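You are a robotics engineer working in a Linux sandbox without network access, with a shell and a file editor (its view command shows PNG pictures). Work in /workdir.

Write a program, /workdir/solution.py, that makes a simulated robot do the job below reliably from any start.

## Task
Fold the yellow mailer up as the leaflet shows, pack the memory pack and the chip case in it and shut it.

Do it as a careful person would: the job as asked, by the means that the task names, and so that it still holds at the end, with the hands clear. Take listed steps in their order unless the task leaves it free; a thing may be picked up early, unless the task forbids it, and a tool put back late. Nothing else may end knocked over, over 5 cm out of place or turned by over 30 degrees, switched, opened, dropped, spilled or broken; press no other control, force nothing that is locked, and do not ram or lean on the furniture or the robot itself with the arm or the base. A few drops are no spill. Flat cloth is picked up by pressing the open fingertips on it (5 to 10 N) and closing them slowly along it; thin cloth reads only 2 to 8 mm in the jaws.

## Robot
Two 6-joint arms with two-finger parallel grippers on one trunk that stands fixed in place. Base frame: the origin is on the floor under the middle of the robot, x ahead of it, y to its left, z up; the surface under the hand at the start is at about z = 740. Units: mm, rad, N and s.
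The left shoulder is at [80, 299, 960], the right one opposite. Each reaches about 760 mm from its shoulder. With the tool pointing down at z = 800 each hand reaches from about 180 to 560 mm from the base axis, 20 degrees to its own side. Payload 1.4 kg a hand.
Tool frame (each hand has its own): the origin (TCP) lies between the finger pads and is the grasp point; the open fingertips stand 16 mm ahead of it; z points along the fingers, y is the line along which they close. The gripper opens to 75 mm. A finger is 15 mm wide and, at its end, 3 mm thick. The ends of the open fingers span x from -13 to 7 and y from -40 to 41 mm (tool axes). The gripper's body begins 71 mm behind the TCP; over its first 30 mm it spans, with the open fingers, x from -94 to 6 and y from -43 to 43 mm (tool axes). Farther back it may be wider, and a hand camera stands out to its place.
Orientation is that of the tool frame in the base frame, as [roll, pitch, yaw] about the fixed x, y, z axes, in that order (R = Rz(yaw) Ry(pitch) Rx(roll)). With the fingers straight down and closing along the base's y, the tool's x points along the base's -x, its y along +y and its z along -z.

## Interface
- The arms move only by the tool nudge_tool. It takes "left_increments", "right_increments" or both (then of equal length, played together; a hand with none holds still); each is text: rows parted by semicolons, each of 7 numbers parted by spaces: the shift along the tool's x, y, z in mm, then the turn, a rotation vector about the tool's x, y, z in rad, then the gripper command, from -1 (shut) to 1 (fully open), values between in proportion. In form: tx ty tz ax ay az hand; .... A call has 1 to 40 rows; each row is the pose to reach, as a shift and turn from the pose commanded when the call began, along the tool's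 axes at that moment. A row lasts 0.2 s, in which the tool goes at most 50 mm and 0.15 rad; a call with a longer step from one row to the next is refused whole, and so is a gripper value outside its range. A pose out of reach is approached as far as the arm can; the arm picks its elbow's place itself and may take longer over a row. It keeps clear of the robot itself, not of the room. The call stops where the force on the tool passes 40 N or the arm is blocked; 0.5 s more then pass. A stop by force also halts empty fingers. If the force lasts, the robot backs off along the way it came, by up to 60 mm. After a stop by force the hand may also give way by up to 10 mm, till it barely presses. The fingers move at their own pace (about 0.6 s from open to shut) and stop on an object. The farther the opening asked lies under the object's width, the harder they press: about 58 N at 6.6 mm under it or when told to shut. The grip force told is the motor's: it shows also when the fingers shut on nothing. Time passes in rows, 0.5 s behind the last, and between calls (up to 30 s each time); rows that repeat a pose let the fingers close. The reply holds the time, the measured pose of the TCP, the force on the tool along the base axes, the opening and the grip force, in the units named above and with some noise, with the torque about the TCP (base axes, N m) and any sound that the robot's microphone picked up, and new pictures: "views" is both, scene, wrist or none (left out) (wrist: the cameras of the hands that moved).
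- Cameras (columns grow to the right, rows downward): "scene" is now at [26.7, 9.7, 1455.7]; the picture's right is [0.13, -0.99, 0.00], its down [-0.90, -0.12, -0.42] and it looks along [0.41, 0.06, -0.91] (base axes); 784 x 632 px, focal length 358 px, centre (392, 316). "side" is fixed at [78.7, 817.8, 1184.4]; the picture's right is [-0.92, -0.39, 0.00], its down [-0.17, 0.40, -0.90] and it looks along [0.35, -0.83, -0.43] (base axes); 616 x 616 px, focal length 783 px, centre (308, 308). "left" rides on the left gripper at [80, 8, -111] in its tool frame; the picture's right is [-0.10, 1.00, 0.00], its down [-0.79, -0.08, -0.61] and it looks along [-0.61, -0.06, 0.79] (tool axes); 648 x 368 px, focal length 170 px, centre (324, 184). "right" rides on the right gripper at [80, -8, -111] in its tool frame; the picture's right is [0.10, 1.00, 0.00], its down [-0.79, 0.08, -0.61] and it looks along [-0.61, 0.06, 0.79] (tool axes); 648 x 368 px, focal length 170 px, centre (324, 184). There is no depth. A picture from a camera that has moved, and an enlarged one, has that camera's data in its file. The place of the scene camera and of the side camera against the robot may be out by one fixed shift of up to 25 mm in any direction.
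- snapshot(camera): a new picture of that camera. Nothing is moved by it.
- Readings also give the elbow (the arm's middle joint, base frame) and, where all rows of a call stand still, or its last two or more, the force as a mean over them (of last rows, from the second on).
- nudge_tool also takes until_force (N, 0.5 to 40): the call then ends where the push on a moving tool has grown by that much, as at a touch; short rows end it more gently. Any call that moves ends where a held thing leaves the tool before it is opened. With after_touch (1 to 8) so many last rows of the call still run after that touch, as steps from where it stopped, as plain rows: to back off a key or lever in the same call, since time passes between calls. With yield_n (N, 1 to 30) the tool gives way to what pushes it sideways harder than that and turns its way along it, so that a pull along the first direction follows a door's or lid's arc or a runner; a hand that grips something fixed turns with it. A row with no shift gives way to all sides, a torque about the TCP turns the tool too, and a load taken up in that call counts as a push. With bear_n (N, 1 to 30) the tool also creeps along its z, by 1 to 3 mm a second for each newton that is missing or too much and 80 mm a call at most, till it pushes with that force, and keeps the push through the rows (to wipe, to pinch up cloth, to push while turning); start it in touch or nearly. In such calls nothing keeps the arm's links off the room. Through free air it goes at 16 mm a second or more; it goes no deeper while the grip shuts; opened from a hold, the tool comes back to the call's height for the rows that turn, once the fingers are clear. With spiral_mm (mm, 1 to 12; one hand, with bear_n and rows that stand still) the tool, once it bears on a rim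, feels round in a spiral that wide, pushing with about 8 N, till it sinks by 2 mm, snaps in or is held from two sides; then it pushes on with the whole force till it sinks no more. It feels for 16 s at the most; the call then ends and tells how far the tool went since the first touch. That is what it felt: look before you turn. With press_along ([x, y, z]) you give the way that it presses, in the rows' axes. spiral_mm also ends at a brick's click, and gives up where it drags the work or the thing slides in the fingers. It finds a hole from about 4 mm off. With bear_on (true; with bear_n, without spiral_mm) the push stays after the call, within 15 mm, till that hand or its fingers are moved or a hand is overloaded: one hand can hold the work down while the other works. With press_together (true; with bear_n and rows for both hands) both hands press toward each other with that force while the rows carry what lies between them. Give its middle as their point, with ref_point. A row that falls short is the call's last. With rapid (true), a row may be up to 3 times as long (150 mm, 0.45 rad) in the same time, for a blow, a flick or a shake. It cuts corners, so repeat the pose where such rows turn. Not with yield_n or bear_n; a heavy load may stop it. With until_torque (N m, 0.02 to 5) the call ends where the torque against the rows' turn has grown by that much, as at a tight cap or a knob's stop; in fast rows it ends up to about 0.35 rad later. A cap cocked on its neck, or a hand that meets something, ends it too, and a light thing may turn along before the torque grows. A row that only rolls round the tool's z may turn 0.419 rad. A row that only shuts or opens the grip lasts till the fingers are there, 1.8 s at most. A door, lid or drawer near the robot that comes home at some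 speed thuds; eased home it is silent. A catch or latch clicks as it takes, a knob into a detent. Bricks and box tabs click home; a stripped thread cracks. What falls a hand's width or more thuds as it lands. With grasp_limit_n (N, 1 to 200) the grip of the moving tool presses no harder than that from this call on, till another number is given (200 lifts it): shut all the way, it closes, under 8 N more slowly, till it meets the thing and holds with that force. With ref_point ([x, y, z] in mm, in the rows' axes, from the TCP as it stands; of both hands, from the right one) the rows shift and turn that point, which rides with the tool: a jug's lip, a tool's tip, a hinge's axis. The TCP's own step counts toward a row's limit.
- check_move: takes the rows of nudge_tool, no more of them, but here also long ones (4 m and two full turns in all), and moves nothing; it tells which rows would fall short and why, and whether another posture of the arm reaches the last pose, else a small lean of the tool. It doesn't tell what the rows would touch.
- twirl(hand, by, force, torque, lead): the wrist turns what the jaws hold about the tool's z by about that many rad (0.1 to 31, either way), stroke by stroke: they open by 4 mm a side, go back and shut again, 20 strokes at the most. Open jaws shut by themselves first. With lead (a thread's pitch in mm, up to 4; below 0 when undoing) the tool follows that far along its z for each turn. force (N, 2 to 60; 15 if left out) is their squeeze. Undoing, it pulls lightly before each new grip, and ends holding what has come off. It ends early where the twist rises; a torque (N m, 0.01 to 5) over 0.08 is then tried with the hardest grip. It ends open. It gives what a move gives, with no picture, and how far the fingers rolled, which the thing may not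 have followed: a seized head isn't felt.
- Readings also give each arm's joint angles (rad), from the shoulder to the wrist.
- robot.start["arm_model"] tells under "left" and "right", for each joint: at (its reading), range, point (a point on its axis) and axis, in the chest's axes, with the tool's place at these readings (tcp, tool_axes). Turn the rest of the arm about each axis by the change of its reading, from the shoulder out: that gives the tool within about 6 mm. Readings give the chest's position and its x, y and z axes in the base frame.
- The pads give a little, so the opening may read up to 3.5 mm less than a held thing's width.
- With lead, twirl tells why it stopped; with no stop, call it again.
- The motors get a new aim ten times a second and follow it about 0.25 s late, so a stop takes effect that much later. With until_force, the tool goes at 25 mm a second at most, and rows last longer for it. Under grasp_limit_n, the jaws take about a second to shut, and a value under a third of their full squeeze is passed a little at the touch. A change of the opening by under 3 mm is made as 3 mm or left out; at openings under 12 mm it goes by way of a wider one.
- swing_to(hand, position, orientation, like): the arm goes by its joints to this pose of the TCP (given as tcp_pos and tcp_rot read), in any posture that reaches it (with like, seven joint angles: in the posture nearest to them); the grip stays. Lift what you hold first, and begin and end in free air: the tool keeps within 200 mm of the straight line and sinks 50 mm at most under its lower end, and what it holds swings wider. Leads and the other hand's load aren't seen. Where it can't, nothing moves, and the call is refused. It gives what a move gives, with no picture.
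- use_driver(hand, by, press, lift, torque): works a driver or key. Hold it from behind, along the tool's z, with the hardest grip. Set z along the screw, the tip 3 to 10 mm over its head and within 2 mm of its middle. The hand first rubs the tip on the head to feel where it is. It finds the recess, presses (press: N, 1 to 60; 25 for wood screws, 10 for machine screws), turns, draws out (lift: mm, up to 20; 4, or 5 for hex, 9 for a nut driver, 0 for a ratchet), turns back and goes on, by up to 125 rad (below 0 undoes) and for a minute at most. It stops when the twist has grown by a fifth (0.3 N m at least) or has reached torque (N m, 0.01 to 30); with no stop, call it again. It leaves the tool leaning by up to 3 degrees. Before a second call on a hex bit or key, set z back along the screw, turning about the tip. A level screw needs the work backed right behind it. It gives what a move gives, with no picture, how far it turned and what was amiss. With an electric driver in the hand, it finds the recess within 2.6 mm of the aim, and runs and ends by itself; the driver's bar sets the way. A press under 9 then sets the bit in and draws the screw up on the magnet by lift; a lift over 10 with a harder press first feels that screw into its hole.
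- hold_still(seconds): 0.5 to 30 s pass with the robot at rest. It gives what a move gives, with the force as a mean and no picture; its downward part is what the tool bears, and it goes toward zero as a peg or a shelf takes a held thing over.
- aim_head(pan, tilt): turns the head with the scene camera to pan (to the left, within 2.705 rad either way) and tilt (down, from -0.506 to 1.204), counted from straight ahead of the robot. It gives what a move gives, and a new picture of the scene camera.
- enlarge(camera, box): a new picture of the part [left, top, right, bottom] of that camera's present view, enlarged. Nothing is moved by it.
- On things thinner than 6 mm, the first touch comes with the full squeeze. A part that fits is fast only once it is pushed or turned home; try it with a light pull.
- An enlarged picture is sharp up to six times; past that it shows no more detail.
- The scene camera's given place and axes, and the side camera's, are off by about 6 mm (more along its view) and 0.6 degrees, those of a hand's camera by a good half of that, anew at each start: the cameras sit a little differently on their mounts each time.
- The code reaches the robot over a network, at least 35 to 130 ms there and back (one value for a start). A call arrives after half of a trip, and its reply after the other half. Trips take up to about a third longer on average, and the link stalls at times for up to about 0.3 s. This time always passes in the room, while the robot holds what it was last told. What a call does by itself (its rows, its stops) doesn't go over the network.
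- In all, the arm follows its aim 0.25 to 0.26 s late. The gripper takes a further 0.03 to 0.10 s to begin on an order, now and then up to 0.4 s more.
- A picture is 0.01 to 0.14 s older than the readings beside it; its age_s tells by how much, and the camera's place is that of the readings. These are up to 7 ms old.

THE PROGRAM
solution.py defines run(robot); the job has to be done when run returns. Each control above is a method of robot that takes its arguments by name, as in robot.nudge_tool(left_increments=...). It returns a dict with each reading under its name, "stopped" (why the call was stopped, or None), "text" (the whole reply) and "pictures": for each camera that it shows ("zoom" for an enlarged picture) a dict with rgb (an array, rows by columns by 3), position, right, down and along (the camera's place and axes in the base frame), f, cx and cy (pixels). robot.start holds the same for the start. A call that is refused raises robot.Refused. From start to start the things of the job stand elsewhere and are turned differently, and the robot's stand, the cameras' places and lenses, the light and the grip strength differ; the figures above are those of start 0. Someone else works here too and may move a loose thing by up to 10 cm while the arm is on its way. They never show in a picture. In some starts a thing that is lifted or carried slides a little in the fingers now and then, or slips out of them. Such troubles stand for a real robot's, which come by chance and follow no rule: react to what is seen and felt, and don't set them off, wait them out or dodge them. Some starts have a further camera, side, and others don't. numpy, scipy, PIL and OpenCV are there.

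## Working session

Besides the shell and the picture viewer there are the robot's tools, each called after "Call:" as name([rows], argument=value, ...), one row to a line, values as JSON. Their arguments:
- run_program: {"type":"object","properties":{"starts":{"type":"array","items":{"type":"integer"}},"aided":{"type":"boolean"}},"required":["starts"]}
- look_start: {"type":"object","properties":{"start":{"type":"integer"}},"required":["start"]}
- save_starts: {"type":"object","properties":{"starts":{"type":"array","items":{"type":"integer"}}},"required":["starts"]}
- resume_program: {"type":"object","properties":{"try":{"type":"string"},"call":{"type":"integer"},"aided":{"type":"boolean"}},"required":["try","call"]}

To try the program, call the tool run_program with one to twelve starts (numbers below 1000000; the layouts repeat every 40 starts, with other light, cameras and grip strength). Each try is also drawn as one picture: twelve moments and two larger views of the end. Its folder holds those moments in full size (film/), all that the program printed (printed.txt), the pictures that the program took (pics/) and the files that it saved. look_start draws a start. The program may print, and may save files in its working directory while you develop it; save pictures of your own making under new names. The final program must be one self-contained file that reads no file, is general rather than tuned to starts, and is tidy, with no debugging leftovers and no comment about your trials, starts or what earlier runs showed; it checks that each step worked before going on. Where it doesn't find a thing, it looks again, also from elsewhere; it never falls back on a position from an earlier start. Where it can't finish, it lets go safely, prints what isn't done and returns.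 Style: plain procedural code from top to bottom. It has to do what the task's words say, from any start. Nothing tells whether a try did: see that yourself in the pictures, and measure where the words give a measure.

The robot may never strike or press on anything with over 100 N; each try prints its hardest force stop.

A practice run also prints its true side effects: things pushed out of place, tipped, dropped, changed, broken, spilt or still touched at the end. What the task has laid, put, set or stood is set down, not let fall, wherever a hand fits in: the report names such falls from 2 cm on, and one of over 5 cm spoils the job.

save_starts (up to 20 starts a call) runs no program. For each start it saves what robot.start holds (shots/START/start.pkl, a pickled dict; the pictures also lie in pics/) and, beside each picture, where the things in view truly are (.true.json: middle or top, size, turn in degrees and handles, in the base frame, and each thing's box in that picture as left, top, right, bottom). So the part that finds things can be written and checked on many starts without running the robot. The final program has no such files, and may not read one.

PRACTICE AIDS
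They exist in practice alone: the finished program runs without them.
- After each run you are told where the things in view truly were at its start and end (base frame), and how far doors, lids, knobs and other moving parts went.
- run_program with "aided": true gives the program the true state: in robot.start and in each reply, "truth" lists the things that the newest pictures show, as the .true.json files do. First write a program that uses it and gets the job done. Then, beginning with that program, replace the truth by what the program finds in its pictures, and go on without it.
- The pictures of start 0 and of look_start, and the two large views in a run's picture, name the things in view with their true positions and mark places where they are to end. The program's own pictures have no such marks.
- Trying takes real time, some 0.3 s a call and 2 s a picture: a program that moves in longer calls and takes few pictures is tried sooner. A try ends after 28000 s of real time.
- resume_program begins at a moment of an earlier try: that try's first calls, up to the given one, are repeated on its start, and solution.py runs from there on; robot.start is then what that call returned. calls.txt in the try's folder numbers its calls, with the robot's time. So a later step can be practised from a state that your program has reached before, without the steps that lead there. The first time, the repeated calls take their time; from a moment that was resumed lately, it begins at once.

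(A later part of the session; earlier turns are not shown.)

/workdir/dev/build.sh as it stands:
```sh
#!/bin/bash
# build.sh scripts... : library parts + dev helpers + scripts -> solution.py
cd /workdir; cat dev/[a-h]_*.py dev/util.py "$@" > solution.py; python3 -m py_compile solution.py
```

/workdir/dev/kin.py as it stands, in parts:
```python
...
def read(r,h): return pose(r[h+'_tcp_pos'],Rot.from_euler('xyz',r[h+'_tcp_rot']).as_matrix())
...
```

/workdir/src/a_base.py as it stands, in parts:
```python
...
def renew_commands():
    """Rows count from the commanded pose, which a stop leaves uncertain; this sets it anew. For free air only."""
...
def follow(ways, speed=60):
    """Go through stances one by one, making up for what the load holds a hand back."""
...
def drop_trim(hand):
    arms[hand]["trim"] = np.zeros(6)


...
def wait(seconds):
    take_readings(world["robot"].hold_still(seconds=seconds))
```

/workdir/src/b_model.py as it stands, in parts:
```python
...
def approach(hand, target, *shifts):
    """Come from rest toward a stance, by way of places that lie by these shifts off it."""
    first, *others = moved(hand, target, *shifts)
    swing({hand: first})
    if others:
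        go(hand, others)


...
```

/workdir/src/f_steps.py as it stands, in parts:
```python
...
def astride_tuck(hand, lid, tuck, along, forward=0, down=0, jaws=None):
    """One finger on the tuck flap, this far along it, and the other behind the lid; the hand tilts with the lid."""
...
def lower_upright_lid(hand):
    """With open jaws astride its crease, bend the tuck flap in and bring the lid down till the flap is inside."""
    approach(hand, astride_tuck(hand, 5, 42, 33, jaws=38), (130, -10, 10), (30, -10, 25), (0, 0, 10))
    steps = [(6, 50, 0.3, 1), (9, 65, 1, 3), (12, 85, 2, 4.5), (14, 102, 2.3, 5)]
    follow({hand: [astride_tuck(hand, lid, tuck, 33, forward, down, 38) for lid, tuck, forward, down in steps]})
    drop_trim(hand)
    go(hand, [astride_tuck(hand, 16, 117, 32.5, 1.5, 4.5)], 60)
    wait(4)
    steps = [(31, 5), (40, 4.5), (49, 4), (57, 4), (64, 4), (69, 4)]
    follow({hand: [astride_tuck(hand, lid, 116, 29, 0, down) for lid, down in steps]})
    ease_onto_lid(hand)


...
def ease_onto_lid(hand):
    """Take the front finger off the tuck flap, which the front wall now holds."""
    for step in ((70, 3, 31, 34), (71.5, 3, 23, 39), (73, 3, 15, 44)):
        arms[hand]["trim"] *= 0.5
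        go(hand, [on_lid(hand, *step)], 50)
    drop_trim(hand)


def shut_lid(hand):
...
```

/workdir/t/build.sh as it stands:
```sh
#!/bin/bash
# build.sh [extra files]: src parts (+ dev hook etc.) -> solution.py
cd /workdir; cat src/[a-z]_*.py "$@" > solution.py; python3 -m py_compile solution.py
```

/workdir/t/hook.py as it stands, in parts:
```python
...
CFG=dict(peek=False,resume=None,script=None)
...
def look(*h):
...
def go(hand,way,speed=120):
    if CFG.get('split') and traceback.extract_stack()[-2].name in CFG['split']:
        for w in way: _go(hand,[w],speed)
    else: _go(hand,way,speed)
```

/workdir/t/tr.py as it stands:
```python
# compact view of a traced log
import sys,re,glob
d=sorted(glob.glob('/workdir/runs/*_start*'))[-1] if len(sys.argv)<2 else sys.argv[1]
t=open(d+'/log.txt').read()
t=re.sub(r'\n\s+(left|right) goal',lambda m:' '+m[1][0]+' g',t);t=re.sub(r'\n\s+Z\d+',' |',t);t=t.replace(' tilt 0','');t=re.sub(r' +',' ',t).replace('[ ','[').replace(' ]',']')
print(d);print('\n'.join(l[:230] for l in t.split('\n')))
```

Call:
resume_program(try="118_start134", call=554, aided=true)

```text
start 134: the program ran to its end; ended at 1222 s after 50 calls; force stops 0; side effects: none; picture: runs/121_start134/film.png
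truly, at the start (base frame, mm): yellow mailer middle [349.0, 56.0, 741.0], turned -70.0 degrees; memory pack middle [398.0, 359.0, 748.0], turned 29.0 degrees; yellow mailer inside top [353.0, 58.0, 743.0], turned -70.0 degrees; chip case middle [363.0, -221.0, 748.0], turned -4.0 degrees; yellow mailer right front ear middle [312.0, -74.0, 741.0], turned to -0.0 degrees (shut 90.0, open 0.0); yellow mailer right outer wall middle [390.0, -57.0, 741.0], turned to -0.0 degrees (shut 90.0, open 0.0); yellow mailer right wall top middle [402.0, -88.0, 741.0], turned to -0.0 degrees (shut 90.0, open 0.0); yellow mailer right inner wall middle [413.0, -118.0, 741.0], turned to -0.0 degrees (shut 90.0, open 0.0); yellow mailer front wall middle [273.0, 29.0, 741.0], turned to 0.0 degrees (shut 90.0, open 0.0); yellow mailer right back ear middle [461.0, -19.0, 741.0], turned to 0.0 degrees (shut 90.0, open 0.0); yellow mailer left outer wall middle [307.0, 170.0, 741.0], turned to -0.0 degrees (shut 90.0, open 0.0); yellow mailer left wall top middle [296.0, 200.0, 741.0], turned to -0.0 degrees (shut 90.0, open 0.0); yellow mailer left front ear middle [236.0, 132.0, 741.0], turned to -0.0 degrees (shut 90.0, open 0.0); yellow mailer left inner wall middle [285.0, 230.0, 741.0], turned to -0.0 degrees (shut 90.0, open 0.0); yellow mailer left back ear middle [386.0, 187.0, 741.0], turned to 0.0 degrees (shut 90.0, open 0.0); yellow mailer back wall middle [425.0, 84.0, 741.0], turned to -0.0 degrees (shut 90.0, open 0.0)
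truly, at the end (base frame, mm): yellow mailer middle [371.0, 5.0, 741.0], turned -93.0 degrees; memory pack middle [378.0, 2.0, 751.0], turned -92.0 degrees; yellow mailer inside top [375.0, 5.0, 743.0], turned -93.0 degrees; chip case middle [381.0, 7.0, 767.0], turned -1.0 degrees; yellow mailer left wall top middle [375.0, 93.0, 801.0], turned to 90.3 degrees (shut 90.0, open 0.0); yellow mailer left front ear middle [346.0, 94.0, 770.0], turned to 89.4 degrees (shut 90.0, open 0.0); yellow mailer right wall top middle [366.0, -82.0, 800.0], turned to 92.9 degrees (shut 90.0, open 0.0); yellow mailer right front ear middle [337.0, -81.0, 770.0], turned to 89.4 degrees (shut 90.0, open 0.0); yellow mailer left outer wall middle [376.0, 96.0, 771.0], turned to 89.5 degrees (shut 90.0, open 0.0); yellow mailer right outer wall middle [366.0, -86.0, 771.0], turned to 89.5 degrees (shut 90.0, open 0.0); yellow mailer left inner wall middle [375.0, 89.0, 772.0], turned to 89.0 degrees (shut 90.0, open 0.0); yellow mailer left lid wing middle [376.0, 85.0, 778.0], turned to 88.9 degrees (shut 90.0, open 0.0); yellow mailer right inner wall middle [366.0, -78.0, 771.0], turned to 86.4 degrees (shut 90.0, open 0.0); yellow mailer right lid wing middle [367.0, -74.0, 778.0], turned to 89.4 degrees (shut 90.0, open 0.0); yellow mailer front wall middle [319.0, 8.0, 771.0], turned to 89.1 degrees (shut 90.0, open 0.0); yellow mailer tuck flap middle [322.0, 8.0, 772.0], turned to 89.5 degrees (shut 90.0, open 0.0)
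truly, parts that move: yellow mailer right front ear turns from 90 (shut) to 0 (open) degrees: -0 at the start, -0 to 89.4 on the way, 89.4 at the end; yellow mailer right outer wall turns from 90 (shut) to 0 (open) degrees: -0 at the start, -0 to 89.6 on the way, 89.5 at the end; yellow mailer right wall top turns from 90 (shut) to 0 (open) degrees: -0 at the start, -0 to 94 on the way, 92.9 at the end; yellow mailer right inner wall turns from 90 (shut) to 0 (open) degrees: -0 at the start, -0 to 86.4 on the way, 86.4 at the end; yellow mailer front wall turns from 90 (shut) to 0 (open) degrees: 0 at the start, 0 to 89.5 on the way, 89.1 at the end; yellow mailer right back ear turns from 90 (shut) to 0 (open) degrees: 0 at the start, 0 to 0 on the way, 0 at the end; yellow mailer left outer wall turns from 90 (shut) to 0 (open) degrees: -0 at the start, -0 to 89.5 on the way, 89.5 at the end; yellow mailer left wall top turns from 90 (shut) to 0 (open) degrees: -0 at the start, -0 to 91.3 on the way, 90.3 at the end
calls 604 clock 1221.6 clicks 2
```

```bash
cd /workdir; python3 t/tr.py | cut -c1-220 | tail -n +7
```

```text
T567 lower_upright_lid:1822 r g [15. 17.6 145.] is [16.7 18.7 143.1] F [0.4 -0.1 8.9] gap 38.7 0.5 | [-0. -0.8] 0.0 ba=91 li=15 tu=109 lbe=89
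 call 569 ['shut_lid', 'lower_upright_lid'] ['stopped in row 2 (right hand): the held thing left the tool; the commanded pose is now the measured one']
 call 570 ['shut_lid', 'lower_upright_lid'] ['stopped in row 1 (right hand): the held thing left the tool; the commanded pose is now the measured one']
T571 lower_upright_lid:1824 r g [15. 16. 137.] is [16.7 24.1 133.4] F [0.6 0.8 5.1] gap 30.3 1.5 | [-0.5 -4.3] 0.1 ba=91 li=4 tu=133 lbe=89
T574 lower_upright_lid:1826 r g [15. 8.1 133.2] is [17.9 10.3 126.8] F [-4.1 8.6 4.1] gap 27.0 2.7 | [0.8 -9.3] -0.6 ba=91 li=12 tu=139 lbe=89
T576 lower_upright_lid:1826 r g [15. -0.6 124.7] is [18.3 -0.7 122.5] F [-3.2 8. 5.6] gap 30.6 3.3 | [0.8 -11.3] -0.6 ba=91 li=18 tu=134 lbe=89
 call 578 ['shut_lid', 'lower_upright_lid'] ['stopped in row 3 (right hand): the held thing left the tool; the commanded pose is now the measured one']
T579 lower_upright_lid:1826 r g [15. -10.3 115.8] is [19.1 -15.6 113.4] F [-1.8 4.5 4.] gap 29.1 2.9 | [1.3 -16.2] -2.0 ba=91 li=30 tu=137 lbe=89
T581 lower_upright_lid:1828 r g [15. -18.4 105.4] is [19. -23. 105.] F [-2.2 4.6 4.5] gap 29.1 3.2 | [1.3 -16.2] -2.0 ba=91 li=39 tu=137 lbe=89
T583 lower_upright_lid:1828 r g [15. -24.1 95.2] is [18.8 -29.4 92.4] F [-2.8 1.2 4.7] gap 29.1 2.7 | [1.3 -16.2] -2.0 ba=91 li=51 tu=139 lbe=89
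T585 lower_upright_lid:1828 r g [15. -28. 85.7] is [18.4 -32.3 79.] F [0.9 -0.3 8.3] gap 29.1 3.1 | [0.5 -14.9] -2.1 ba=91 li=62 tu=140 lbe=89
T587 lower_upright_lid:1828 r g [15. -30. 78.7] is [16.7 -31.8 74.4] F [-0. 0.1 6.4] gap 29.1 3.1 | [-0.2 -12.9] -2.8 ba=91 li=67 tu=140 lbe=89
T589 ease_onto_lid:1525 r g [15. -29.1 76.9] is [13.9 -29. 74.8] F [3.3 -4.2 3.5] gap 34.2 3.4 | [-3.5 -8.6] -3.1 ba=91 li=66 tu=131 lbe=89
T591 ease_onto_lid:1525 r g [15. -33. 76.4] is [13.8 -30.4 78.] F [3.7 -3.1 2.6] gap 37.8 3.1 | [-3.5 -8.3] -3.1 ba=91 li=64 tu=124 lbe=89
T593 ease_onto_lid:1525 r g [15. -36.7 76.7] is [13.1 -34.2 78.] F [3.7 -4.1 3.1] gap 43.2 3.0 | [-4. -9.6] -2.9 ba=91 li=66 tu=114 lbe=89
T595 shut_lid:1536 r g [15. -39.6 71.7] is [13.5 -37.9 75.5] F [3.7 -6.2 5.9] gap 43.5 5.1 | [-4. -9.9] -2.8 ba=91 li=74 tu=104 lbe=89
T597 shut_lid:1536 r g [15. -40.5 62.] is [13.9 -41.1 60.5] F [-0.8 -0.7 10.1] gap 42.6 0.2 | [-4. -9.9] -2.8 ba=91 li=90 tu=90 lbe=89
T600 shut_lid:1538 r g [165. -40.5 142.] is [164.5 -40.4 142.7] F [-3.4 5.7 1.2] gap 42.6 0.1 | [-4. -9.9] -2.8 ba=91 li=90 tu=90 lbe=89
T602 shut_lid:1538 r g [387.3 -150.7 190.] is [386.7 -151.1 191.5] F [0.9 4.4 1.7] gap 0.0 42.1 | [-3.8 -9.7] -3.0 ba=91 li=90 tu=90 lbe=89
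L604 1221s [fold the tuck flap] [373.8 5.2] -93.3 moved [-3.7 -9.] -3.0 fr=86 ba=93 li=88 tu=115 lfe=90 lbe=92 lw=88 lo=90 lt=93 li=87 rfe=91 rbe=91 rw=90 ro=90 rt=93 ri=87 ERR tu:90
calls 604 clock 1221.6 clicks 2
```

```bash
cd /workdir; cat > /tmp/c.py <<'E'
def lower_upright_lid(hand):
    approach(hand, astride_tuck(hand, 5, 42, 33, jaws=38), (130, -10, 10), (30, -10, 25), (0, 0, 10))
    steps = [(6, 50, 0.3, 1), (9, 65, 1, 3), (12, 85, 2, 4.5), (14, 102, 2.3, 5)]
    follow({hand: [astride_tuck(hand, lid, tuck, 33, forward, down, 38) for lid, tuck, forward, down in steps]})
    drop_trim(hand)
    go(hand, [astride_tuck(hand, 18, 117, 32.5, 0.2, 4)], 60)
    wait(4)
    steps = [(25,5),(32, 5), (40, 4.5), (49, 4), (57, 4), (64, 4), (69, 4)]
    follow({hand: [astride_tuck(hand, lid, 116, 29, 0, down) for lid, down in steps]})
    ease_onto_lid(hand)
def script():
    renew_commands();shut_lid('right');look('lid','tuck')
CFG.update(resume='118_start134/ck_554.pkl',script=script,trace=['lower_upright_lid'],zoom=((0,0,80),130),only=['lid','tuck','front'])
E
t/build.sh t/hook.py /tmp/c.py
```

```text
(no output)
```

Call:
resume_program(try="118_start134", call=554, aided=true)

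```text
start 134: the program ran to its end; ended at 1217 s after 40 calls; force stops 0; side effects: none; picture: runs/122_start134/film.png
truly, at the start (base frame, mm): yellow mailer middle [349.0, 56.0, 741.0], turned -70.0 degrees; memory pack middle [398.0, 359.0, 748.0], turned 29.0 degrees; yellow mailer inside top [353.0, 58.0, 743.0], turned -70.0 degrees; chip case middle [363.0, -221.0, 748.0], turned -4.0 degrees; yellow mailer right front ear middle [312.0, -74.0, 741.0], turned to -0.0 degrees (shut 90.0, open 0.0); yellow mailer right outer wall middle [390.0, -57.0, 741.0], turned to -0.0 degrees (shut 90.0, open 0.0); yellow mailer right wall top middle [402.0, -88.0, 741.0], turned to -0.0 degrees (shut 90.0, open 0.0); yellow mailer right inner wall middle [413.0, -118.0, 741.0], turned to -0.0 degrees (shut 90.0, open 0.0); yellow mailer front wall middle [273.0, 29.0, 741.0], turned to 0.0 degrees (shut 90.0, open 0.0); yellow mailer right back ear middle [461.0, -19.0, 741.0], turned to 0.0 degrees (shut 90.0, open 0.0); yellow mailer left outer wall middle [307.0, 170.0, 741.0], turned to -0.0 degrees (shut 90.0, open 0.0); yellow mailer left wall top middle [296.0, 200.0, 741.0], turned to -0.0 degrees (shut 90.0, open 0.0); yellow mailer left front ear middle [236.0, 132.0, 741.0], turned to -0.0 degrees (shut 90.0, open 0.0); yellow mailer left inner wall middle [285.0, 230.0, 741.0], turned to -0.0 degrees (shut 90.0, open 0.0); yellow mailer left back ear middle [386.0, 187.0, 741.0], turned to 0.0 degrees (shut 90.0, open 0.0); yellow mailer back wall middle [425.0, 84.0, 741.0], turned to -0.0 degrees (shut 90.0, open 0.0)
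truly, at the end (base frame, mm): yellow mailer middle [386.0, 2.0, 741.0], turned -90.0 degrees; memory pack middle [391.0, -1.0, 751.0], turned -90.0 degrees; yellow mailer inside top [390.0, 2.0, 743.0], turned -90.0 degrees; chip case middle [393.0, 4.0, 767.0], turned 1.0 degrees; yellow mailer left wall top middle [386.0, 90.0, 800.0], turned to 91.1 degrees (shut 90.0, open 0.0); yellow mailer right wall top middle [386.0, -86.0, 800.0], turned to 93.8 degrees (shut 90.0, open 0.0); yellow mailer left front ear middle [357.0, 90.0, 770.0], turned to 89.4 degrees (shut 90.0, open 0.0); yellow mailer right front ear middle [356.0, -85.0, 770.0], turned to 89.4 degrees (shut 90.0, open 0.0); yellow mailer left outer wall middle [386.0, 93.0, 771.0], turned to 89.5 degrees (shut 90.0, open 0.0); yellow mailer right outer wall middle [386.0, -89.0, 771.0], turned to 89.5 degrees (shut 90.0, open 0.0); yellow mailer left inner wall middle [386.0, 86.0, 772.0], turned to 88.2 degrees (shut 90.0, open 0.0); yellow mailer right inner wall middle [386.0, -82.0, 771.0], turned to 85.5 degrees (shut 90.0, open 0.0); yellow mailer left lid wing middle [388.0, 82.0, 777.0], turned to 89.0 degrees (shut 90.0, open 0.0); yellow mailer right lid wing middle [387.0, -78.0, 777.0], turned to 89.4 degrees (shut 90.0, open 0.0); yellow mailer front wall middle [334.0, 2.0, 771.0], turned to 89.2 degrees (shut 90.0, open 0.0); yellow mailer tuck flap middle [337.0, 2.0, 770.0], turned to 88.1 degrees (shut 90.0, open 0.0)
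truly, parts that move: yellow mailer right front ear turns from 90 (shut) to 0 (open) degrees: -0 at the start, -0 to 89.4 on the way, 89.4 at the end; yellow mailer right outer wall turns from 90 (shut) to 0 (open) degrees: -0 at the start, -0 to 89.6 on the way, 89.5 at the end; yellow mailer right wall top turns from 90 (shut) to 0 (open) degrees: -0 at the start, -0 to 94 on the way, 93.8 at the end; yellow mailer right inner wall turns from 90 (shut) to 0 (open) degrees: -0 at the start, -0 to 85.5 on the way, 85.5 at the end; yellow mailer front wall turns from 90 (shut) to 0 (open) degrees: 0 at the start, 0 to 89.5 on the way, 89.2 at the end; yellow mailer right back ear turns from 90 (shut) to 0 (open) degrees: 0 at the start, 0 to 0 on the way, 0 at the end; yellow mailer left outer wall turns from 90 (shut) to 0 (open) degrees: -0 at the start, -0 to 89.5 on the way, 89.5 at the end; yellow mailer left wall top turns from 90 (shut) to 0 (open) degrees: -0 at the start, -0 to 91.3 on the way, 91.1 at the end
calls 594 clock 1216.5 clicks 2
```

```bash
cd /workdir; python3 t/tr.py | cut -c1-160 | tail -n +6 | grep -v 'ease_on\|shut_lid:'
```

```text
T565 lower_upright_lid:1822 r g [15. 18.1 155.7] is [16.2 20.4 157.4] F [-2.9 6.6 7.5] gap 38.7 0.5 | [-0. -0.8] 0.0 li=13 tu=82
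T567 lower_upright_lid:1822 r g [15. 17.6 145.] is [16.4 19.8 144.8] F [0.6 -0.5 9.] gap 38.7 0.6 | [-0. -0.8] 0.0 li=14 tu=107
 call 569 ['shut_lid', 'lower_upright_lid'] ['stopped in row 2 (right hand): the held thing left the tool; the commanded pose is now the measured one']
T570 lower_upright_lid:1824 r g [15. 13.5 135.1] is [16.1 17.1 137.8] F [-2.6 4. 3.] gap 30.9 1.0 | [-0. -0.8] 0.0 li=11 tu=121
T573 lower_upright_lid:1827 r g [15. 5.8 131.1] is [16. 13.4 135.3] F [-3. 7.2 7.] gap 27.6 3.1 | [-0.3 -2.2] -0.1 li=14 tu=126
T575 lower_upright_lid:1827 r g [15. -1.8 123.8] is [15.8 0.8 125.8] F [-2.6 7. 7.] gap 28.8 3.8 | [-0. -2.2] -0.1 li=24 tu=126
T577 lower_upright_lid:1827 r g [15. -10.3 115.8] is [16.7 -20.2 109.6] F [-4.6 5.3 3.1] gap 28.8 3.4 | [-0. -2.9] -0.2 li=45 tu=118
T579 lower_upright_lid:1827 r g [15. -18.4 105.4] is [17.1 -26.6 98.8] F [-3.7 4.5 3.] gap 28.8 3.6 | [-0. -2.9] -0.2 li=54 tu=118
T581 lower_upright_lid:1827 r g [15. -24.1 95.2] is [17.2 -31.7 88.] F [-4.3 4.2 0.4] gap 28.8 3.7 | [-0. -2.9] -0.2 li=63 tu=118
T583 lower_upright_lid:1827 r g [15. -28. 85.7] is [17.8 -32.7 80.6] F [-0. 0.2 5.9] gap 28.8 2.7 | [0.2 -0.9] 0.2 li=68 tu=117
T585 lower_upright_lid:1827 r g [15. -30. 78.7] is [16.7 -31.2 75.7] F [0.4 -0.6 6.] gap 28.8 2.6 | [-0.5 4.] -0.0 li=72 tu=114
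L594 1216s [fold the tuck flap] [388.8 2.2] -90.3 moved [-0.8 6.] -0.0 fr=85 ba=92 li=90 tu=85 lfe=90 lbe=92 lw=88 lo=90 lt=93 li=87 rfe=91 rbe=91 rw=90 ro=90 r
calls 594 clock 1216.5 clicks 2
```

```bash
cd /workdir; python3 - <<'E'
p='src/f_steps.py';s=open(p).read()
s=s.replace("astride_tuck(hand, 16, 117, 32.5, 1.5, 4.5)","astride_tuck(hand, 18, 117, 32.5, 0.2, 4)")
s=s.replace("steps = [(31, 5), (40, 4.5),","steps = [(25, 5), (32, 5), (40, 4.5),")
open(p,'w').write(s)
E
echo "CFG.update(strokes=lambda h:[(a,12,4) for a in 3*(7.5, 8,7)],trace=['lower_upright_lid'],zoom=((0,0,80),130),only=['lid','tuck'])" > /tmp/c.py; t/build.sh t/hook.py /tmp/stroke.py /tmp/c.py; grep -n "18, 117\|(25, 5)" src/f_steps.py
```

```text
588:    go(hand, [astride_tuck(hand, 18, 117, 32.5, 0.2, 4)], 60)
590:    steps = [(25, 5), (32, 5), (40, 4.5), (49, 4), (57, 4), (64, 4), (69, 4)]
```

Call:
run_program(starts=[134,160,161,162,163,164,179,180,198,199,195,186], aided=true)

```text
start 134: the program ran to its end; ended at 1077 s after 523 calls; force stops 0; side effects: none; picture: runs/123_start134/film.png
truly, at the start (base frame, mm): yellow mailer middle [349.0, 56.0, 741.0], turned -70.0 degrees; memory pack middle [398.0, 359.0, 748.0], turned 29.0 degrees; yellow mailer inside top [353.0, 58.0, 743.0], turned -70.0 degrees; chip case middle [363.0, -221.0, 748.0], turned -4.0 degrees; yellow mailer right front ear middle [312.0, -74.0, 741.0], turned to -0.0 degrees (shut 90.0, open 0.0); yellow mailer right outer wall middle [390.0, -57.0, 741.0], turned to -0.0 degrees (shut 90.0, open 0.0); yellow mailer right wall top middle [402.0, -88.0, 741.0], turned to -0.0 degrees (shut 90.0, open 0.0); yellow mailer right inner wall middle [413.0, -118.0, 741.0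], turned to -0.0 degrees (shut 90.0, open 0.0); yellow mailer front wall middle [273.0, 29.0, 741.0], turned to 0.0 degrees (shut 90.0, open 0.0); yellow mailer right back ear middle [461.0, -19.0, 741.0], turned to 0.0 degrees (shut 90.0, open 0.0); yellow mailer left outer wall middle [307.0, 170.0, 741.0], turned to -0.0 degrees (shut 90.0, open 0.0); yellow mailer left wall top middle [296.0, 200.0, 741.0], turned to -0.0 degrees (shut 90.0, open 0.0); yellow mailer left front ear middle [236.0, 132.0, 741.0], turned to -0.0 degrees (shut 90.0, open 0.0); yellow mailer left inner wall middle [285.0, 230.0, 741.0], turned to -0.0 degrees (shut 90.0, open 0.0); yellow mailer left back ear middle [386.0, 187.0, 741.0], turned to 0.0 degrees (shut 90.0, open 0.0); yellow mailer back wall middle [425.0, 84.0, 741.0], turned to -0.0 degrees (shut 90.0, open 0.0)
truly, at the end (base frame, mm): yellow mailer middle [390.0, 2.0, 741.0], turned -89.0 degrees; memory pack middle [396.0, -1.0, 751.0], turned -90.0 degrees; yellow mailer inside top [394.0, 2.0, 743.0], turned -89.0 degrees; chip case middle [391.0, 5.0, 767.0], turned 2.0 degrees; yellow mailer left wall top middle [389.0, 90.0, 800.0], turned to 93.6 degrees (shut 90.0, open 0.0); yellow mailer right wall top middle [391.0, -86.0, 800.0], turned to 92.0 degrees (shut 90.0, open 0.0); yellow mailer left front ear middle [359.0, 89.0, 770.0], turned to 89.4 degrees (shut 90.0, open 0.0); yellow mailer right front ear middle [361.0, -86.0, 770.0], turned to 89.4 degrees (shut 90.0, open 0.0); yellow mailer left outer wall middle [389.0, 93.0, 771.0], turned to 89.5 degrees (shut 90.0, open 0.0); yellow mailer right outer wall middle [391.0, -89.0, 771.0], turned to 89.5 degrees (shut 90.0, open 0.0); yellow mailer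 left inner wall middle [389.0, 86.0, 771.0], turned to 85.7 degrees (shut 90.0, open 0.0); yellow mailer left lid wing middle [390.0, 82.0, 777.0], turned to 89.0 degrees (shut 90.0, open 0.0); yellow mailer right inner wall middle [391.0, -82.0, 772.0], turned to 87.3 degrees (shut 90.0, open 0.0); yellow mailer right lid wing middle [392.0, -77.0, 777.0], turned to 90.6 degrees (shut 90.0, open 0.0); yellow mailer left back ear middle [417.0, 90.0, 769.0], turned to 89.5 degrees (shut 90.0, open 0.0); yellow mailer right back ear middle [419.0, -85.0, 769.0], turned to 89.5 degrees (shut 90.0, open 0.0)
truly, parts that move: yellow mailer right front ear turns from 90 (shut) to 0 (open) degrees: -0 at the start, -23.9 to 155.9 on the way, 89.4 at the end; yellow mailer right outer wall turns from 90 (shut) to 0 (open) degrees: -0 at the start, -0.1 to 90.4 on the way, 89.5 at the end; yellow mailer right wall top turns from 90 (shut) to 0 (open) degrees: -0 at the start, -0.1 to 92.8 on the way, 92 at the end; yellow mailer right inner wall turns from 90 (shut) to 0 (open) degrees: -0 at the start, -0 to 111.8 on the way, 87.3 at the end; yellow mailer front wall turns from 90 (shut) to 0 (open) degrees: 0 at the start, -4.6 to 147.2 on the way, 89.2 at the end; yellow mailer right back ear turns from 90 (shut) to 0 (open) degrees: 0 at the start, -37.1 to 159.2 on the way, 89.5 at the end; yellow mailer left outer wall turns from 90 (shut) to 0 (open) degrees: -0 at the start, -0.1 to 90.4 on the way, 89.5 at the end; yellow mailer left wall top turns from 90 (shut) to 0 (open) degrees: -0 at the start, -0 to 94.6 on the way, 93.6 at the end
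The mailer is folded, packed and shut.
calls 523 clock 1076.6 clicks 2

start 160: the program ran to its end; ended at 1084 s after 546 calls; force stops 0; side effects: none; picture: runs/123_start160/film.png
truly, at the start (base frame, mm): yellow mailer middle [307.0, 136.0, 741.0], turned -78.0 degrees; memory pack middle [353.0, 393.0, 748.0], turned -169.0 degrees; yellow mailer inside top [311.0, 137.0, 743.0], turned -78.0 degrees; chip case middle [372.0, -271.0, 748.0], turned -11.0 degrees; yellow mailer right front ear middle [252.0, 12.0, 741.0], turned to -0.0 degrees (shut 90.0, open 0.0); yellow mailer right wall top middle [339.0, -14.0, 741.0], turned to -0.0 degrees (shut 90.0, open 0.0); yellow mailer right inner wall middle [345.0, -45.0, 741.0], turned to -0.0 degrees (shut 90.0, open 0.0); yellow mailer right outer wall middle [332.0, 18.0, 741.0], turned to -0.0 degrees (shut 90.0, open 0.0); yellow mailer right back ear middle [408.0, 45.0, 741.0], turned to 0.0 degrees (shut 90.0, open 0.0); yellow mailer front wall middle [228.0, 120.0, 741.0], turned to 0.0 degrees (shut 90.0, open 0.0); yellow mailer left wall top middle [276.0, 286.0, 741.0], turned to -0.0 degrees (shut 90.0, open 0.0); yellow mailer left outer wall middle [283.0, 254.0, 741.0], turned to -0.0 degrees (shut 90.0, open 0.0); yellow mailer left inner wall middle [269.0, 317.0, 741.0], turned to -0.0 degrees (shut 90.0, open 0.0); yellow mailer left back ear middle [363.0, 260.0, 741.0], turned to 0.0 degrees (shut 90.0, open 0.0); yellow mailer left front ear middle [207.0, 227.0, 741.0], turned to -0.0 degrees (shut 90.0, open 0.0); yellow mailer back wall middle [387.0, 153.0, 741.0], turned to -0.0 degrees (shut 90.0, open 0.0)
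truly, at the end (base frame, mm): yellow mailer middle [387.0, 4.0, 741.0], turned -90.0 degrees; memory pack middle [396.0, 1.0, 751.0], turned 89.0 degrees; yellow mailer inside top [391.0, 4.0, 743.0], turned -90.0 degrees; chip case middle [393.0, 5.0, 767.0], turned 2.0 degrees; yellow mailer left wall top middle [388.0, 92.0, 800.0], turned to 92.3 degrees (shut 90.0, open 0.0); yellow mailer left front ear middle [358.0, 92.0, 770.0], turned to 89.4 degrees (shut 90.0, open 0.0); yellow mailer right wall top middle [387.0, -83.0, 800.0], turned to 94.0 degrees (shut 90.0, open 0.0); yellow mailer right front ear middle [358.0, -83.0, 770.0], turned to 89.4 degrees (shut 90.0, open 0.0); yellow mailer left outer wall middle [388.0, 95.0, 771.0], turned to 89.5 degrees (shut 90.0, open 0.0); yellow mailer right outer wall middle [387.0, -87.0, 771.0], turned to 89.5 degrees (shut 90.0, open 0.0); yellow mailer left inner wall middle [388.0, 88.0, 772.0], turned to 87.0 degrees (shut 90.0, open 0.0); yellow mailer left lid wing middle [389.0, 84.0, 777.0], turned to 89.0 degrees (shut 90.0, open 0.0); yellow mailer right inner wall middle [387.0, -80.0, 771.0], turned to 85.3 degrees (shut 90.0, open 0.0); yellow mailer right lid wing middle [388.0, -75.0, 777.0], turned to 90.4 degrees (shut 90.0, open 0.0); yellow mailer left back ear middle [416.0, 92.0, 769.0], turned to 89.5 degrees (shut 90.0, open 0.0); yellow mailer right back ear middle [416.0, -83.0, 769.0], turned to 89.5 degrees (shut 90.0, open 0.0)
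truly, parts that move: yellow mailer right front ear turns from 90 (shut) to 0 (open) degrees: -0 at the start, -20.5 to 156.7 on the way, 89.4 at the end; yellow mailer right wall top turns from 90 (shut) to 0 (open) degrees: -0 at the start, -0.4 to 94.7 on the way, 94 at the end; yellow mailer right inner wall turns from 90 (shut) to 0 (open) degrees: -0 at the start, -0.1 to 111.1 on the way, 85.3 at the end; yellow mailer right outer wall turns from 90 (shut) to 0 (open) degrees: -0 at the start, -0.2 to 90.4 on the way, 89.5 at the end; yellow mailer right back ear turns from 90 (shut) to 0 (open) degrees: 0 at the start, -34.3 to 159.4 on the way, 89.5 at the end; yellow mailer front wall turns from 90 (shut) to 0 (open) degrees: 0 at the start, -5 to 145.9 on the way, 89.2 at the end; yellow mailer left wall top turns from 90 (shut) to 0 (open) degrees: -0 at the start, -0 to 93.4 on the way, 92.3 at the end; yellow mailer left outer wall turns from 90 (shut) to 0 (open) degrees: -0 at the start, -0.1 to 90.5 on the way, 89.5 at the end
The mailer is folded, packed and shut.
calls 546 clock 1083.5 clicks 2

start 161: the program ran to its end; ended at 1044 s after 505 calls; force stops 0; side effects: none; picture: runs/123_start161/film.png
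truly, at the start (base frame, mm): yellow mailer middle [452.0, -25.0, 741.0], turned -105.0 degrees; memory pack middle [460.0, 287.0, 748.0], turned -105.0 degrees; yellow mailer inside top [455.0, -26.0, 743.0], turned -105.0 degrees; chip case middle [494.0, -321.0, 748.0], turned -20.0 degrees; yellow mailer left front ear middle [403.0, 101.0, 741.0], turned to -0.0 degrees (shut 90.0, open 0.0); yellow mailer front wall middle [374.0, -5.0, 741.0], turned to 0.0 degrees (shut 90.0, open 0.0); yellow mailer left outer wall middle [483.0, 91.0, 741.0], turned to -0.0 degrees (shut 90.0, open 0.0); yellow mailer left wall top middle [491.0, 123.0, 741.0], turned to -0.0 degrees (shut 90.0, open 0.0); yellow mailer left inner wall middle [499.0, 154.0, 741.0], turned to -0.0 degrees (shut 90.0, open 0.0); yellow mailer right front ear middle [346.0, -111.0, 741.0], turned to -0.0 degrees (shut 90.0, open 0.0); yellow mailer left back ear middle [557.0, 61.0, 741.0], turned to 0.0 degrees (shut 90.0, open 0.0); yellow mailer back wall middle [530.0, -46.0, 741.0], turned to -0.0 degrees (shut 90.0, open 0.0); yellow mailer right outer wall middle [421.0, -142.0, 741.0], turned to -0.0 degrees (shut 90.0, open 0.0); yellow mailer right wall top middle [412.0, -173.0, 741.0], turned to -0.0 degrees (shut 90.0, open 0.0); yellow mailer right back ear middle [500.0, -152.0, 741.0], turned to 0.0 degrees (shut 90.0, open 0.0); yellow mailer right inner wall middle [404.0, -204.0, 741.0], turned to -0.0 degrees (shut 90.0, open 0.0)
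truly, at the end (base frame, mm): yellow mailer middle [389.0, -1.0, 741.0], turned -89.0 degrees; memory pack middle [397.0, -3.0, 751.0], turned 90.0 degrees; yellow mailer inside top [393.0, -1.0, 743.0], turned -89.0 degrees; chip case middle [391.0, 1.0, 767.0], turned 2.0 degrees; yellow mailer right wall top middle [391.0, -89.0, 800.0], turned to 93.7 degrees (shut 90.0, open 0.0); yellow mailer left wall top middle [387.0, 87.0, 800.0], turned to 93.0 degrees (shut 90.0, open 0.0); yellow mailer right front ear middle [361.0, -89.0, 770.0], turned to 89.4 degrees (shut 90.0, open 0.0); yellow mailer left front ear middle [358.0, 86.0, 770.0], turned to 89.4 degrees (shut 90.0, open 0.0); yellow mailer right outer wall middle [391.0, -92.0, 771.0], turned to 89.5 degrees (shut 90.0, open 0.0); yellow mailer left outer wall middle [387.0, 90.0, 771.0], turned to 89.5 degrees (shut 90.0, open 0.0); yellow mailer right inner wall middle [391.0, -85.0, 771.0], turned to 85.6 degrees (shut 90.0, open 0.0); yellow mailer left inner wall middle [387.0, 83.0, 771.0], turned to 86.2 degrees (shut 90.0, open 0.0); yellow mailer right lid wing middle [392.0, -81.0, 777.0], turned to 89.4 degrees (shut 90.0, open 0.0); yellow mailer left lid wing middle [389.0, 79.0, 777.0], turned to 89.0 degrees (shut 90.0, open 0.0); yellow mailer left back ear middle [416.0, 87.0, 769.0], turned to 89.5 degrees (shut 90.0, open 0.0); yellow mailer right back ear middle [419.0, -88.0, 769.0], turned to 89.5 degrees (shut 90.0, open 0.0)
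truly, parts that move: yellow mailer left front ear turns from 90 (shut) to 0 (open) degrees: -0 at the start, -21.5 to 157.6 on the way, 89.4 at the end; yellow mailer front wall turns from 90 (shut) to 0 (open) degrees: 0 at the start, -4.6 to 146.2 on the way, 89.2 at the end; yellow mailer left outer wall turns from 90 (shut) to 0 (open) degrees: -0 at the start, -0.1 to 90.4 on the way, 89.5 at the end; yellow mailer left wall top turns from 90 (shut) to 0 (open) degrees: -0 at the start, -0 to 94.2 on the way, 93 at the end; yellow mailer left inner wall turns from 90 (shut) to 0 (open) degrees: -0 at the start, -0 to 111.5 on the way, 86.2 at the end; yellow mailer right front ear turns from 90 (shut) to 0 (open) degrees: -0 at the start, -21.5 to 154.7 on the way, 89.4 at the end; yellow mailer left back ear turns from 90 (shut) to 0 (open) degrees: 0 at the start, -34.4 to 159.5 on the way, 89.5 at the end; yellow mailer back wall turns from 90 (shut) to 0 (open) degrees: -0 at the start, -0 to 150.2 on the way, 91.3 at the end
The mailer is folded, packed and shut.
calls 505 clock 1043.5 clicks 2

start 162: the program ran to its end; ended at 1008 s after 497 calls; force stops 0; side effects: none; picture: runs/123_start162/film.png
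truly, at the start (base frame, mm): yellow mailer middle [308.0, 12.0, 741.0], turned -97.0 degrees; memory pack middle [394.0, 338.0, 748.0], turned 75.0 degrees; yellow mailer inside top [312.0, 11.0, 743.0], turned -97.0 degrees; chip case middle [396.0, -326.0, 748.0], turned 35.0 degrees; yellow mailer right outer wall middle [294.0, -108.0, 741.0], turned to -0.0 degrees (shut 90.0, open 0.0); yellow mailer right wall top middle [290.0, -141.0, 741.0], turned to -0.0 degrees (shut 90.0, open 0.0); yellow mailer right back ear middle [374.0, -107.0, 741.0], turned to 0.0 degrees (shut 90.0, open 0.0); yellow mailer right inner wall middle [286.0, -173.0, 741.0], turned to -0.0 degrees (shut 90.0, open 0.0); yellow mailer right front ear middle [216.0, -88.0, 741.0], turned to -0.0 degrees (shut 90.0, open 0.0); yellow mailer back wall middle [389.0, 2.0, 741.0], turned to -0.0 degrees (shut 90.0, open 0.0); yellow mailer right lid wing middle [456.0, -108.0, 741.0], turned to 0.0 degrees (shut 90.0, open 0.0); yellow mailer front wall middle [228.0, 21.0, 741.0], turned to 0.0 degrees (shut 90.0, open 0.0); yellow mailer left outer wall middle [322.0, 131.0, 741.0], turned to -0.0 degrees (shut 90.0, open 0.0); yellow mailer left wall top middle [326.0, 164.0, 741.0], turned to -0.0 degrees (shut 90.0, open 0.0); yellow mailer left front ear middle [242.0, 130.0, 741.0], turned to -0.0 degrees (shut 90.0, open 0.0); yellow mailer left inner wall middle [330.0, 196.0, 741.0], turned to -0.0 degrees (shut 90.0, open 0.0)
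truly, at the end (base frame, mm): yellow mailer middle [385.0, -6.0, 741.0], turned -91.0 degrees; memory pack middle [393.0, -4.0, 751.0], turned -93.0 degrees; yellow mailer inside top [389.0, -6.0, 743.0], turned -91.0 degrees; chip case middle [393.0, -4.0, 767.0], turned -1.0 degrees; yellow mailer right wall top middle [384.0, -94.0, 800.0], turned to 94.3 degrees (shut 90.0, open 0.0); yellow mailer right front ear middle [354.0, -93.0, 770.0], turned to 89.4 degrees (shut 90.0, open 0.0); yellow mailer left wall top middle [386.0, 82.0, 800.0], turned to 91.0 degrees (shut 90.0, open 0.0); yellow mailer right outer wall middle [384.0, -97.0, 771.0], turned to 89.6 degrees (shut 90.0, open 0.0); yellow mailer left front ear middle [356.0, 82.0, 770.0], turned to 89.4 degrees (shut 90.0, open 0.0); yellow mailer right inner wall middle [384.0, -90.0, 771.0], turned to 85.0 degrees (shut 90.0, open 0.0); yellow mailer right lid wing middle [385.0, -86.0, 777.0], turned to 89.0 degrees (shut 90.0, open 0.0); yellow mailer left outer wall middle [386.0, 85.0, 771.0], turned to 89.5 degrees (shut 90.0, open 0.0); yellow mailer left inner wall middle [385.0, 78.0, 772.0], turned to 88.3 degrees (shut 90.0, open 0.0); yellow mailer left lid wing middle [387.0, 74.0, 777.0], turned to 89.0 degrees (shut 90.0, open 0.0); yellow mailer right back ear middle [412.0, -94.0, 769.0], turned to 89.5 degrees (shut 90.0, open 0.0); yellow mailer left back ear middle [414.0, 81.0, 769.0], turned to 89.5 degrees (shut 90.0, open 0.0)
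truly, parts that move: yellow mailer right outer wall turns from 90 (shut) to 0 (open) degrees: -0 at the start, -0.1 to 90.4 on the way, 89.6 at the end; yellow mailer right wall top turns from 90 (shut) to 0 (open) degrees: -0 at the start, -0.1 to 95 on the way, 94.3 at the end; yellow mailer right back ear turns from 90 (shut) to 0 (open) degrees: 0 at the start, -36.3 to 157.8 on the way, 89.5 at the end; yellow mailer right inner wall turns from 90 (shut) to 0 (open) degrees: -0 at the start, -0 to 110.5 on the way, 85 at the end; yellow mailer right front ear turns from 90 (shut) to 0 (open) degrees: -0 at the start, -21.3 to 159.5 on the way, 89.4 at the end; yellow mailer back wall turns from 90 (shut) to 0 (open) degrees: -0 at the start, -0 to 150.8 on the way, 91.2 at the end; yellow mailer right lid wing turns from 90 (shut) to 0 (open) degrees: 0 at the start, 0 to 153.1 on the way, 89 at the end; yellow mailer front wall turns from 90 (shut) to 0 (open) degrees: 0 at the start, -5.1 to 146.2 on the way, 89.2 at the end
While trying to pack the chip case: the chip case is not in the hand.
The mailer is folded, packed and shut.
calls 497 clock 1007.9 clicks 2

start 163: the program ran to its end; ended at 1045 s after 511 calls; force stops 0; side effects: none; picture: runs/123_start163/film.png
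truly, at the start (base frame, mm): yellow mailer middle [456.0, -36.0, 741.0], turned -83.0 degrees; memory pack middle [476.0, 263.0, 748.0], turned 97.0 degrees; yellow mailer inside top [460.0, -35.0, 743.0], turned -83.0 degrees; chip case middle [499.0, -374.0, 748.0], turned 36.0 degrees; yellow mailer left front ear middle [364.0, 64.0, 741.0], turned to -0.0 degrees (shut 90.0, open 0.0); yellow mailer left wall top middle [438.0, 117.0, 741.0], turned to -0.0 degrees (shut 90.0, open 0.0); yellow mailer left outer wall middle [442.0, 84.0, 741.0], turned to -0.0 degrees (shut 90.0, open 0.0); yellow mailer left inner wall middle [434.0, 148.0, 741.0], turned to -0.0 degrees (shut 90.0, open 0.0); yellow mailer front wall middle [376.0, -46.0, 741.0], turned to 0.0 degrees (shut 90.0, open 0.0); yellow mailer left back ear middle [522.0, 83.0, 741.0], turned to 0.0 degrees (shut 90.0, open 0.0); yellow mailer back wall middle [537.0, -26.0, 741.0], turned to -0.0 degrees (shut 90.0, open 0.0); yellow mailer right front ear middle [391.0, -155.0, 741.0], turned to -0.0 degrees (shut 90.0, open 0.0); yellow mailer left lid wing middle [603.0, 84.0, 741.0], turned to 0.0 degrees (shut 90.0, open 0.0); yellow mailer right outer wall middle [471.0, -155.0, 741.0], turned to -0.0 degrees (shut 90.0, open 0.0); yellow mailer lid middle [616.0, -16.0, 741.0], turned to -0.0 degrees (shut 90.0, open 0.0); yellow mailer right wall top middle [475.0, -188.0, 741.0], turned to -0.0 degrees (shut 90.0, open 0.0)
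truly, at the end (base frame, mm): yellow mailer middle [391.0, -2.0, 741.0], turned -89.0 degrees; memory pack middle [399.0, -1.0, 751.0], turned 89.0 degrees; yellow mailer inside top [395.0, -2.0, 743.0], turned -89.0 degrees; chip case middle [392.0, -2.0, 767.0], turned 1.0 degrees; yellow mailer left wall top middle [390.0, 85.0, 800.0], turned to 92.0 degrees (shut 90.0, open 0.0); yellow mailer left front ear middle [360.0, 85.0, 770.0], turned to 89.4 degrees (shut 90.0, open 0.0); yellow mailer right wall top middle [393.0, -90.0, 800.0], turned to 92.0 degrees (shut 90.0, open 0.0); yellow mailer right front ear middle [363.0, -90.0, 770.0], turned to 89.4 degrees (shut 90.0, open 0.0); yellow mailer left outer wall middle [390.0, 89.0, 771.0], turned to 89.5 degrees (shut 90.0, open 0.0); yellow mailer right outer wall middle [393.0, -93.0, 771.0], turned to 89.5 degrees (shut 90.0, open 0.0); yellow mailer left inner wall middle [390.0, 82.0, 772.0], turned to 87.2 degrees (shut 90.0, open 0.0); yellow mailer left lid wing middle [391.0, 77.0, 777.0], turned to 89.7 degrees (shut 90.0, open 0.0); yellow mailer right inner wall middle [393.0, -86.0, 772.0], turned to 87.3 degrees (shut 90.0, open 0.0); yellow mailer right lid wing middle [394.0, -82.0, 777.0], turned to 89.6 degrees (shut 90.0, open 0.0); yellow mailer left back ear middle [418.0, 86.0, 769.0], turned to 89.5 degrees (shut 90.0, open 0.0); yellow mailer right back ear middle [421.0, -89.0, 769.0], turned to 89.5 degrees (shut 90.0, open 0.0)
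truly, parts that move: yellow mailer left front ear turns from 90 (shut) to 0 (open) degrees: -0 at the start, -19.6 to 157.8 on the way, 89.4 at the end; yellow mailer left wall top turns from 90 (shut) to 0 (open) degrees: -0 at the start, -0 to 94.4 on the way, 92 at the end; yellow mailer left outer wall turns from 90 (shut) to 0 (open) degrees: -0 at the start, -0.1 to 90.5 on the way, 89.5 at the end; yellow mailer left inner wall turns from 90 (shut) to 0 (open) degrees: -0 at the start, -0 to 111.5 on the way, 87.2 at the end; yellow mailer front wall turns from 90 (shut) to 0 (open) degrees: 0 at the start, -4 to 145.5 on the way, 89.2 at the end; yellow mailer left back ear turns from 90 (shut) to 0 (open) degrees: 0 at the start, -33.1 to 161.9 on the way, 89.5 at the end; yellow mailer back wall turns from 90 (shut) to 0 (open) degrees: -0 at the start, -0.1 to 149.9 on the way, 91.2 at the end; yellow mailer right front ear turns from 90 (shut) to 0 (open) degrees: -0 at the start, -19.6 to 155.3 on the way, 89.4 at the end
The mailer is folded, packed and shut.
calls 511 clock 1044.4 clicks 2

start 164: the program ran to its end; ended at 1077 s after 530 calls; force stops 0; side effects: none; picture: runs/123_start164/film.png
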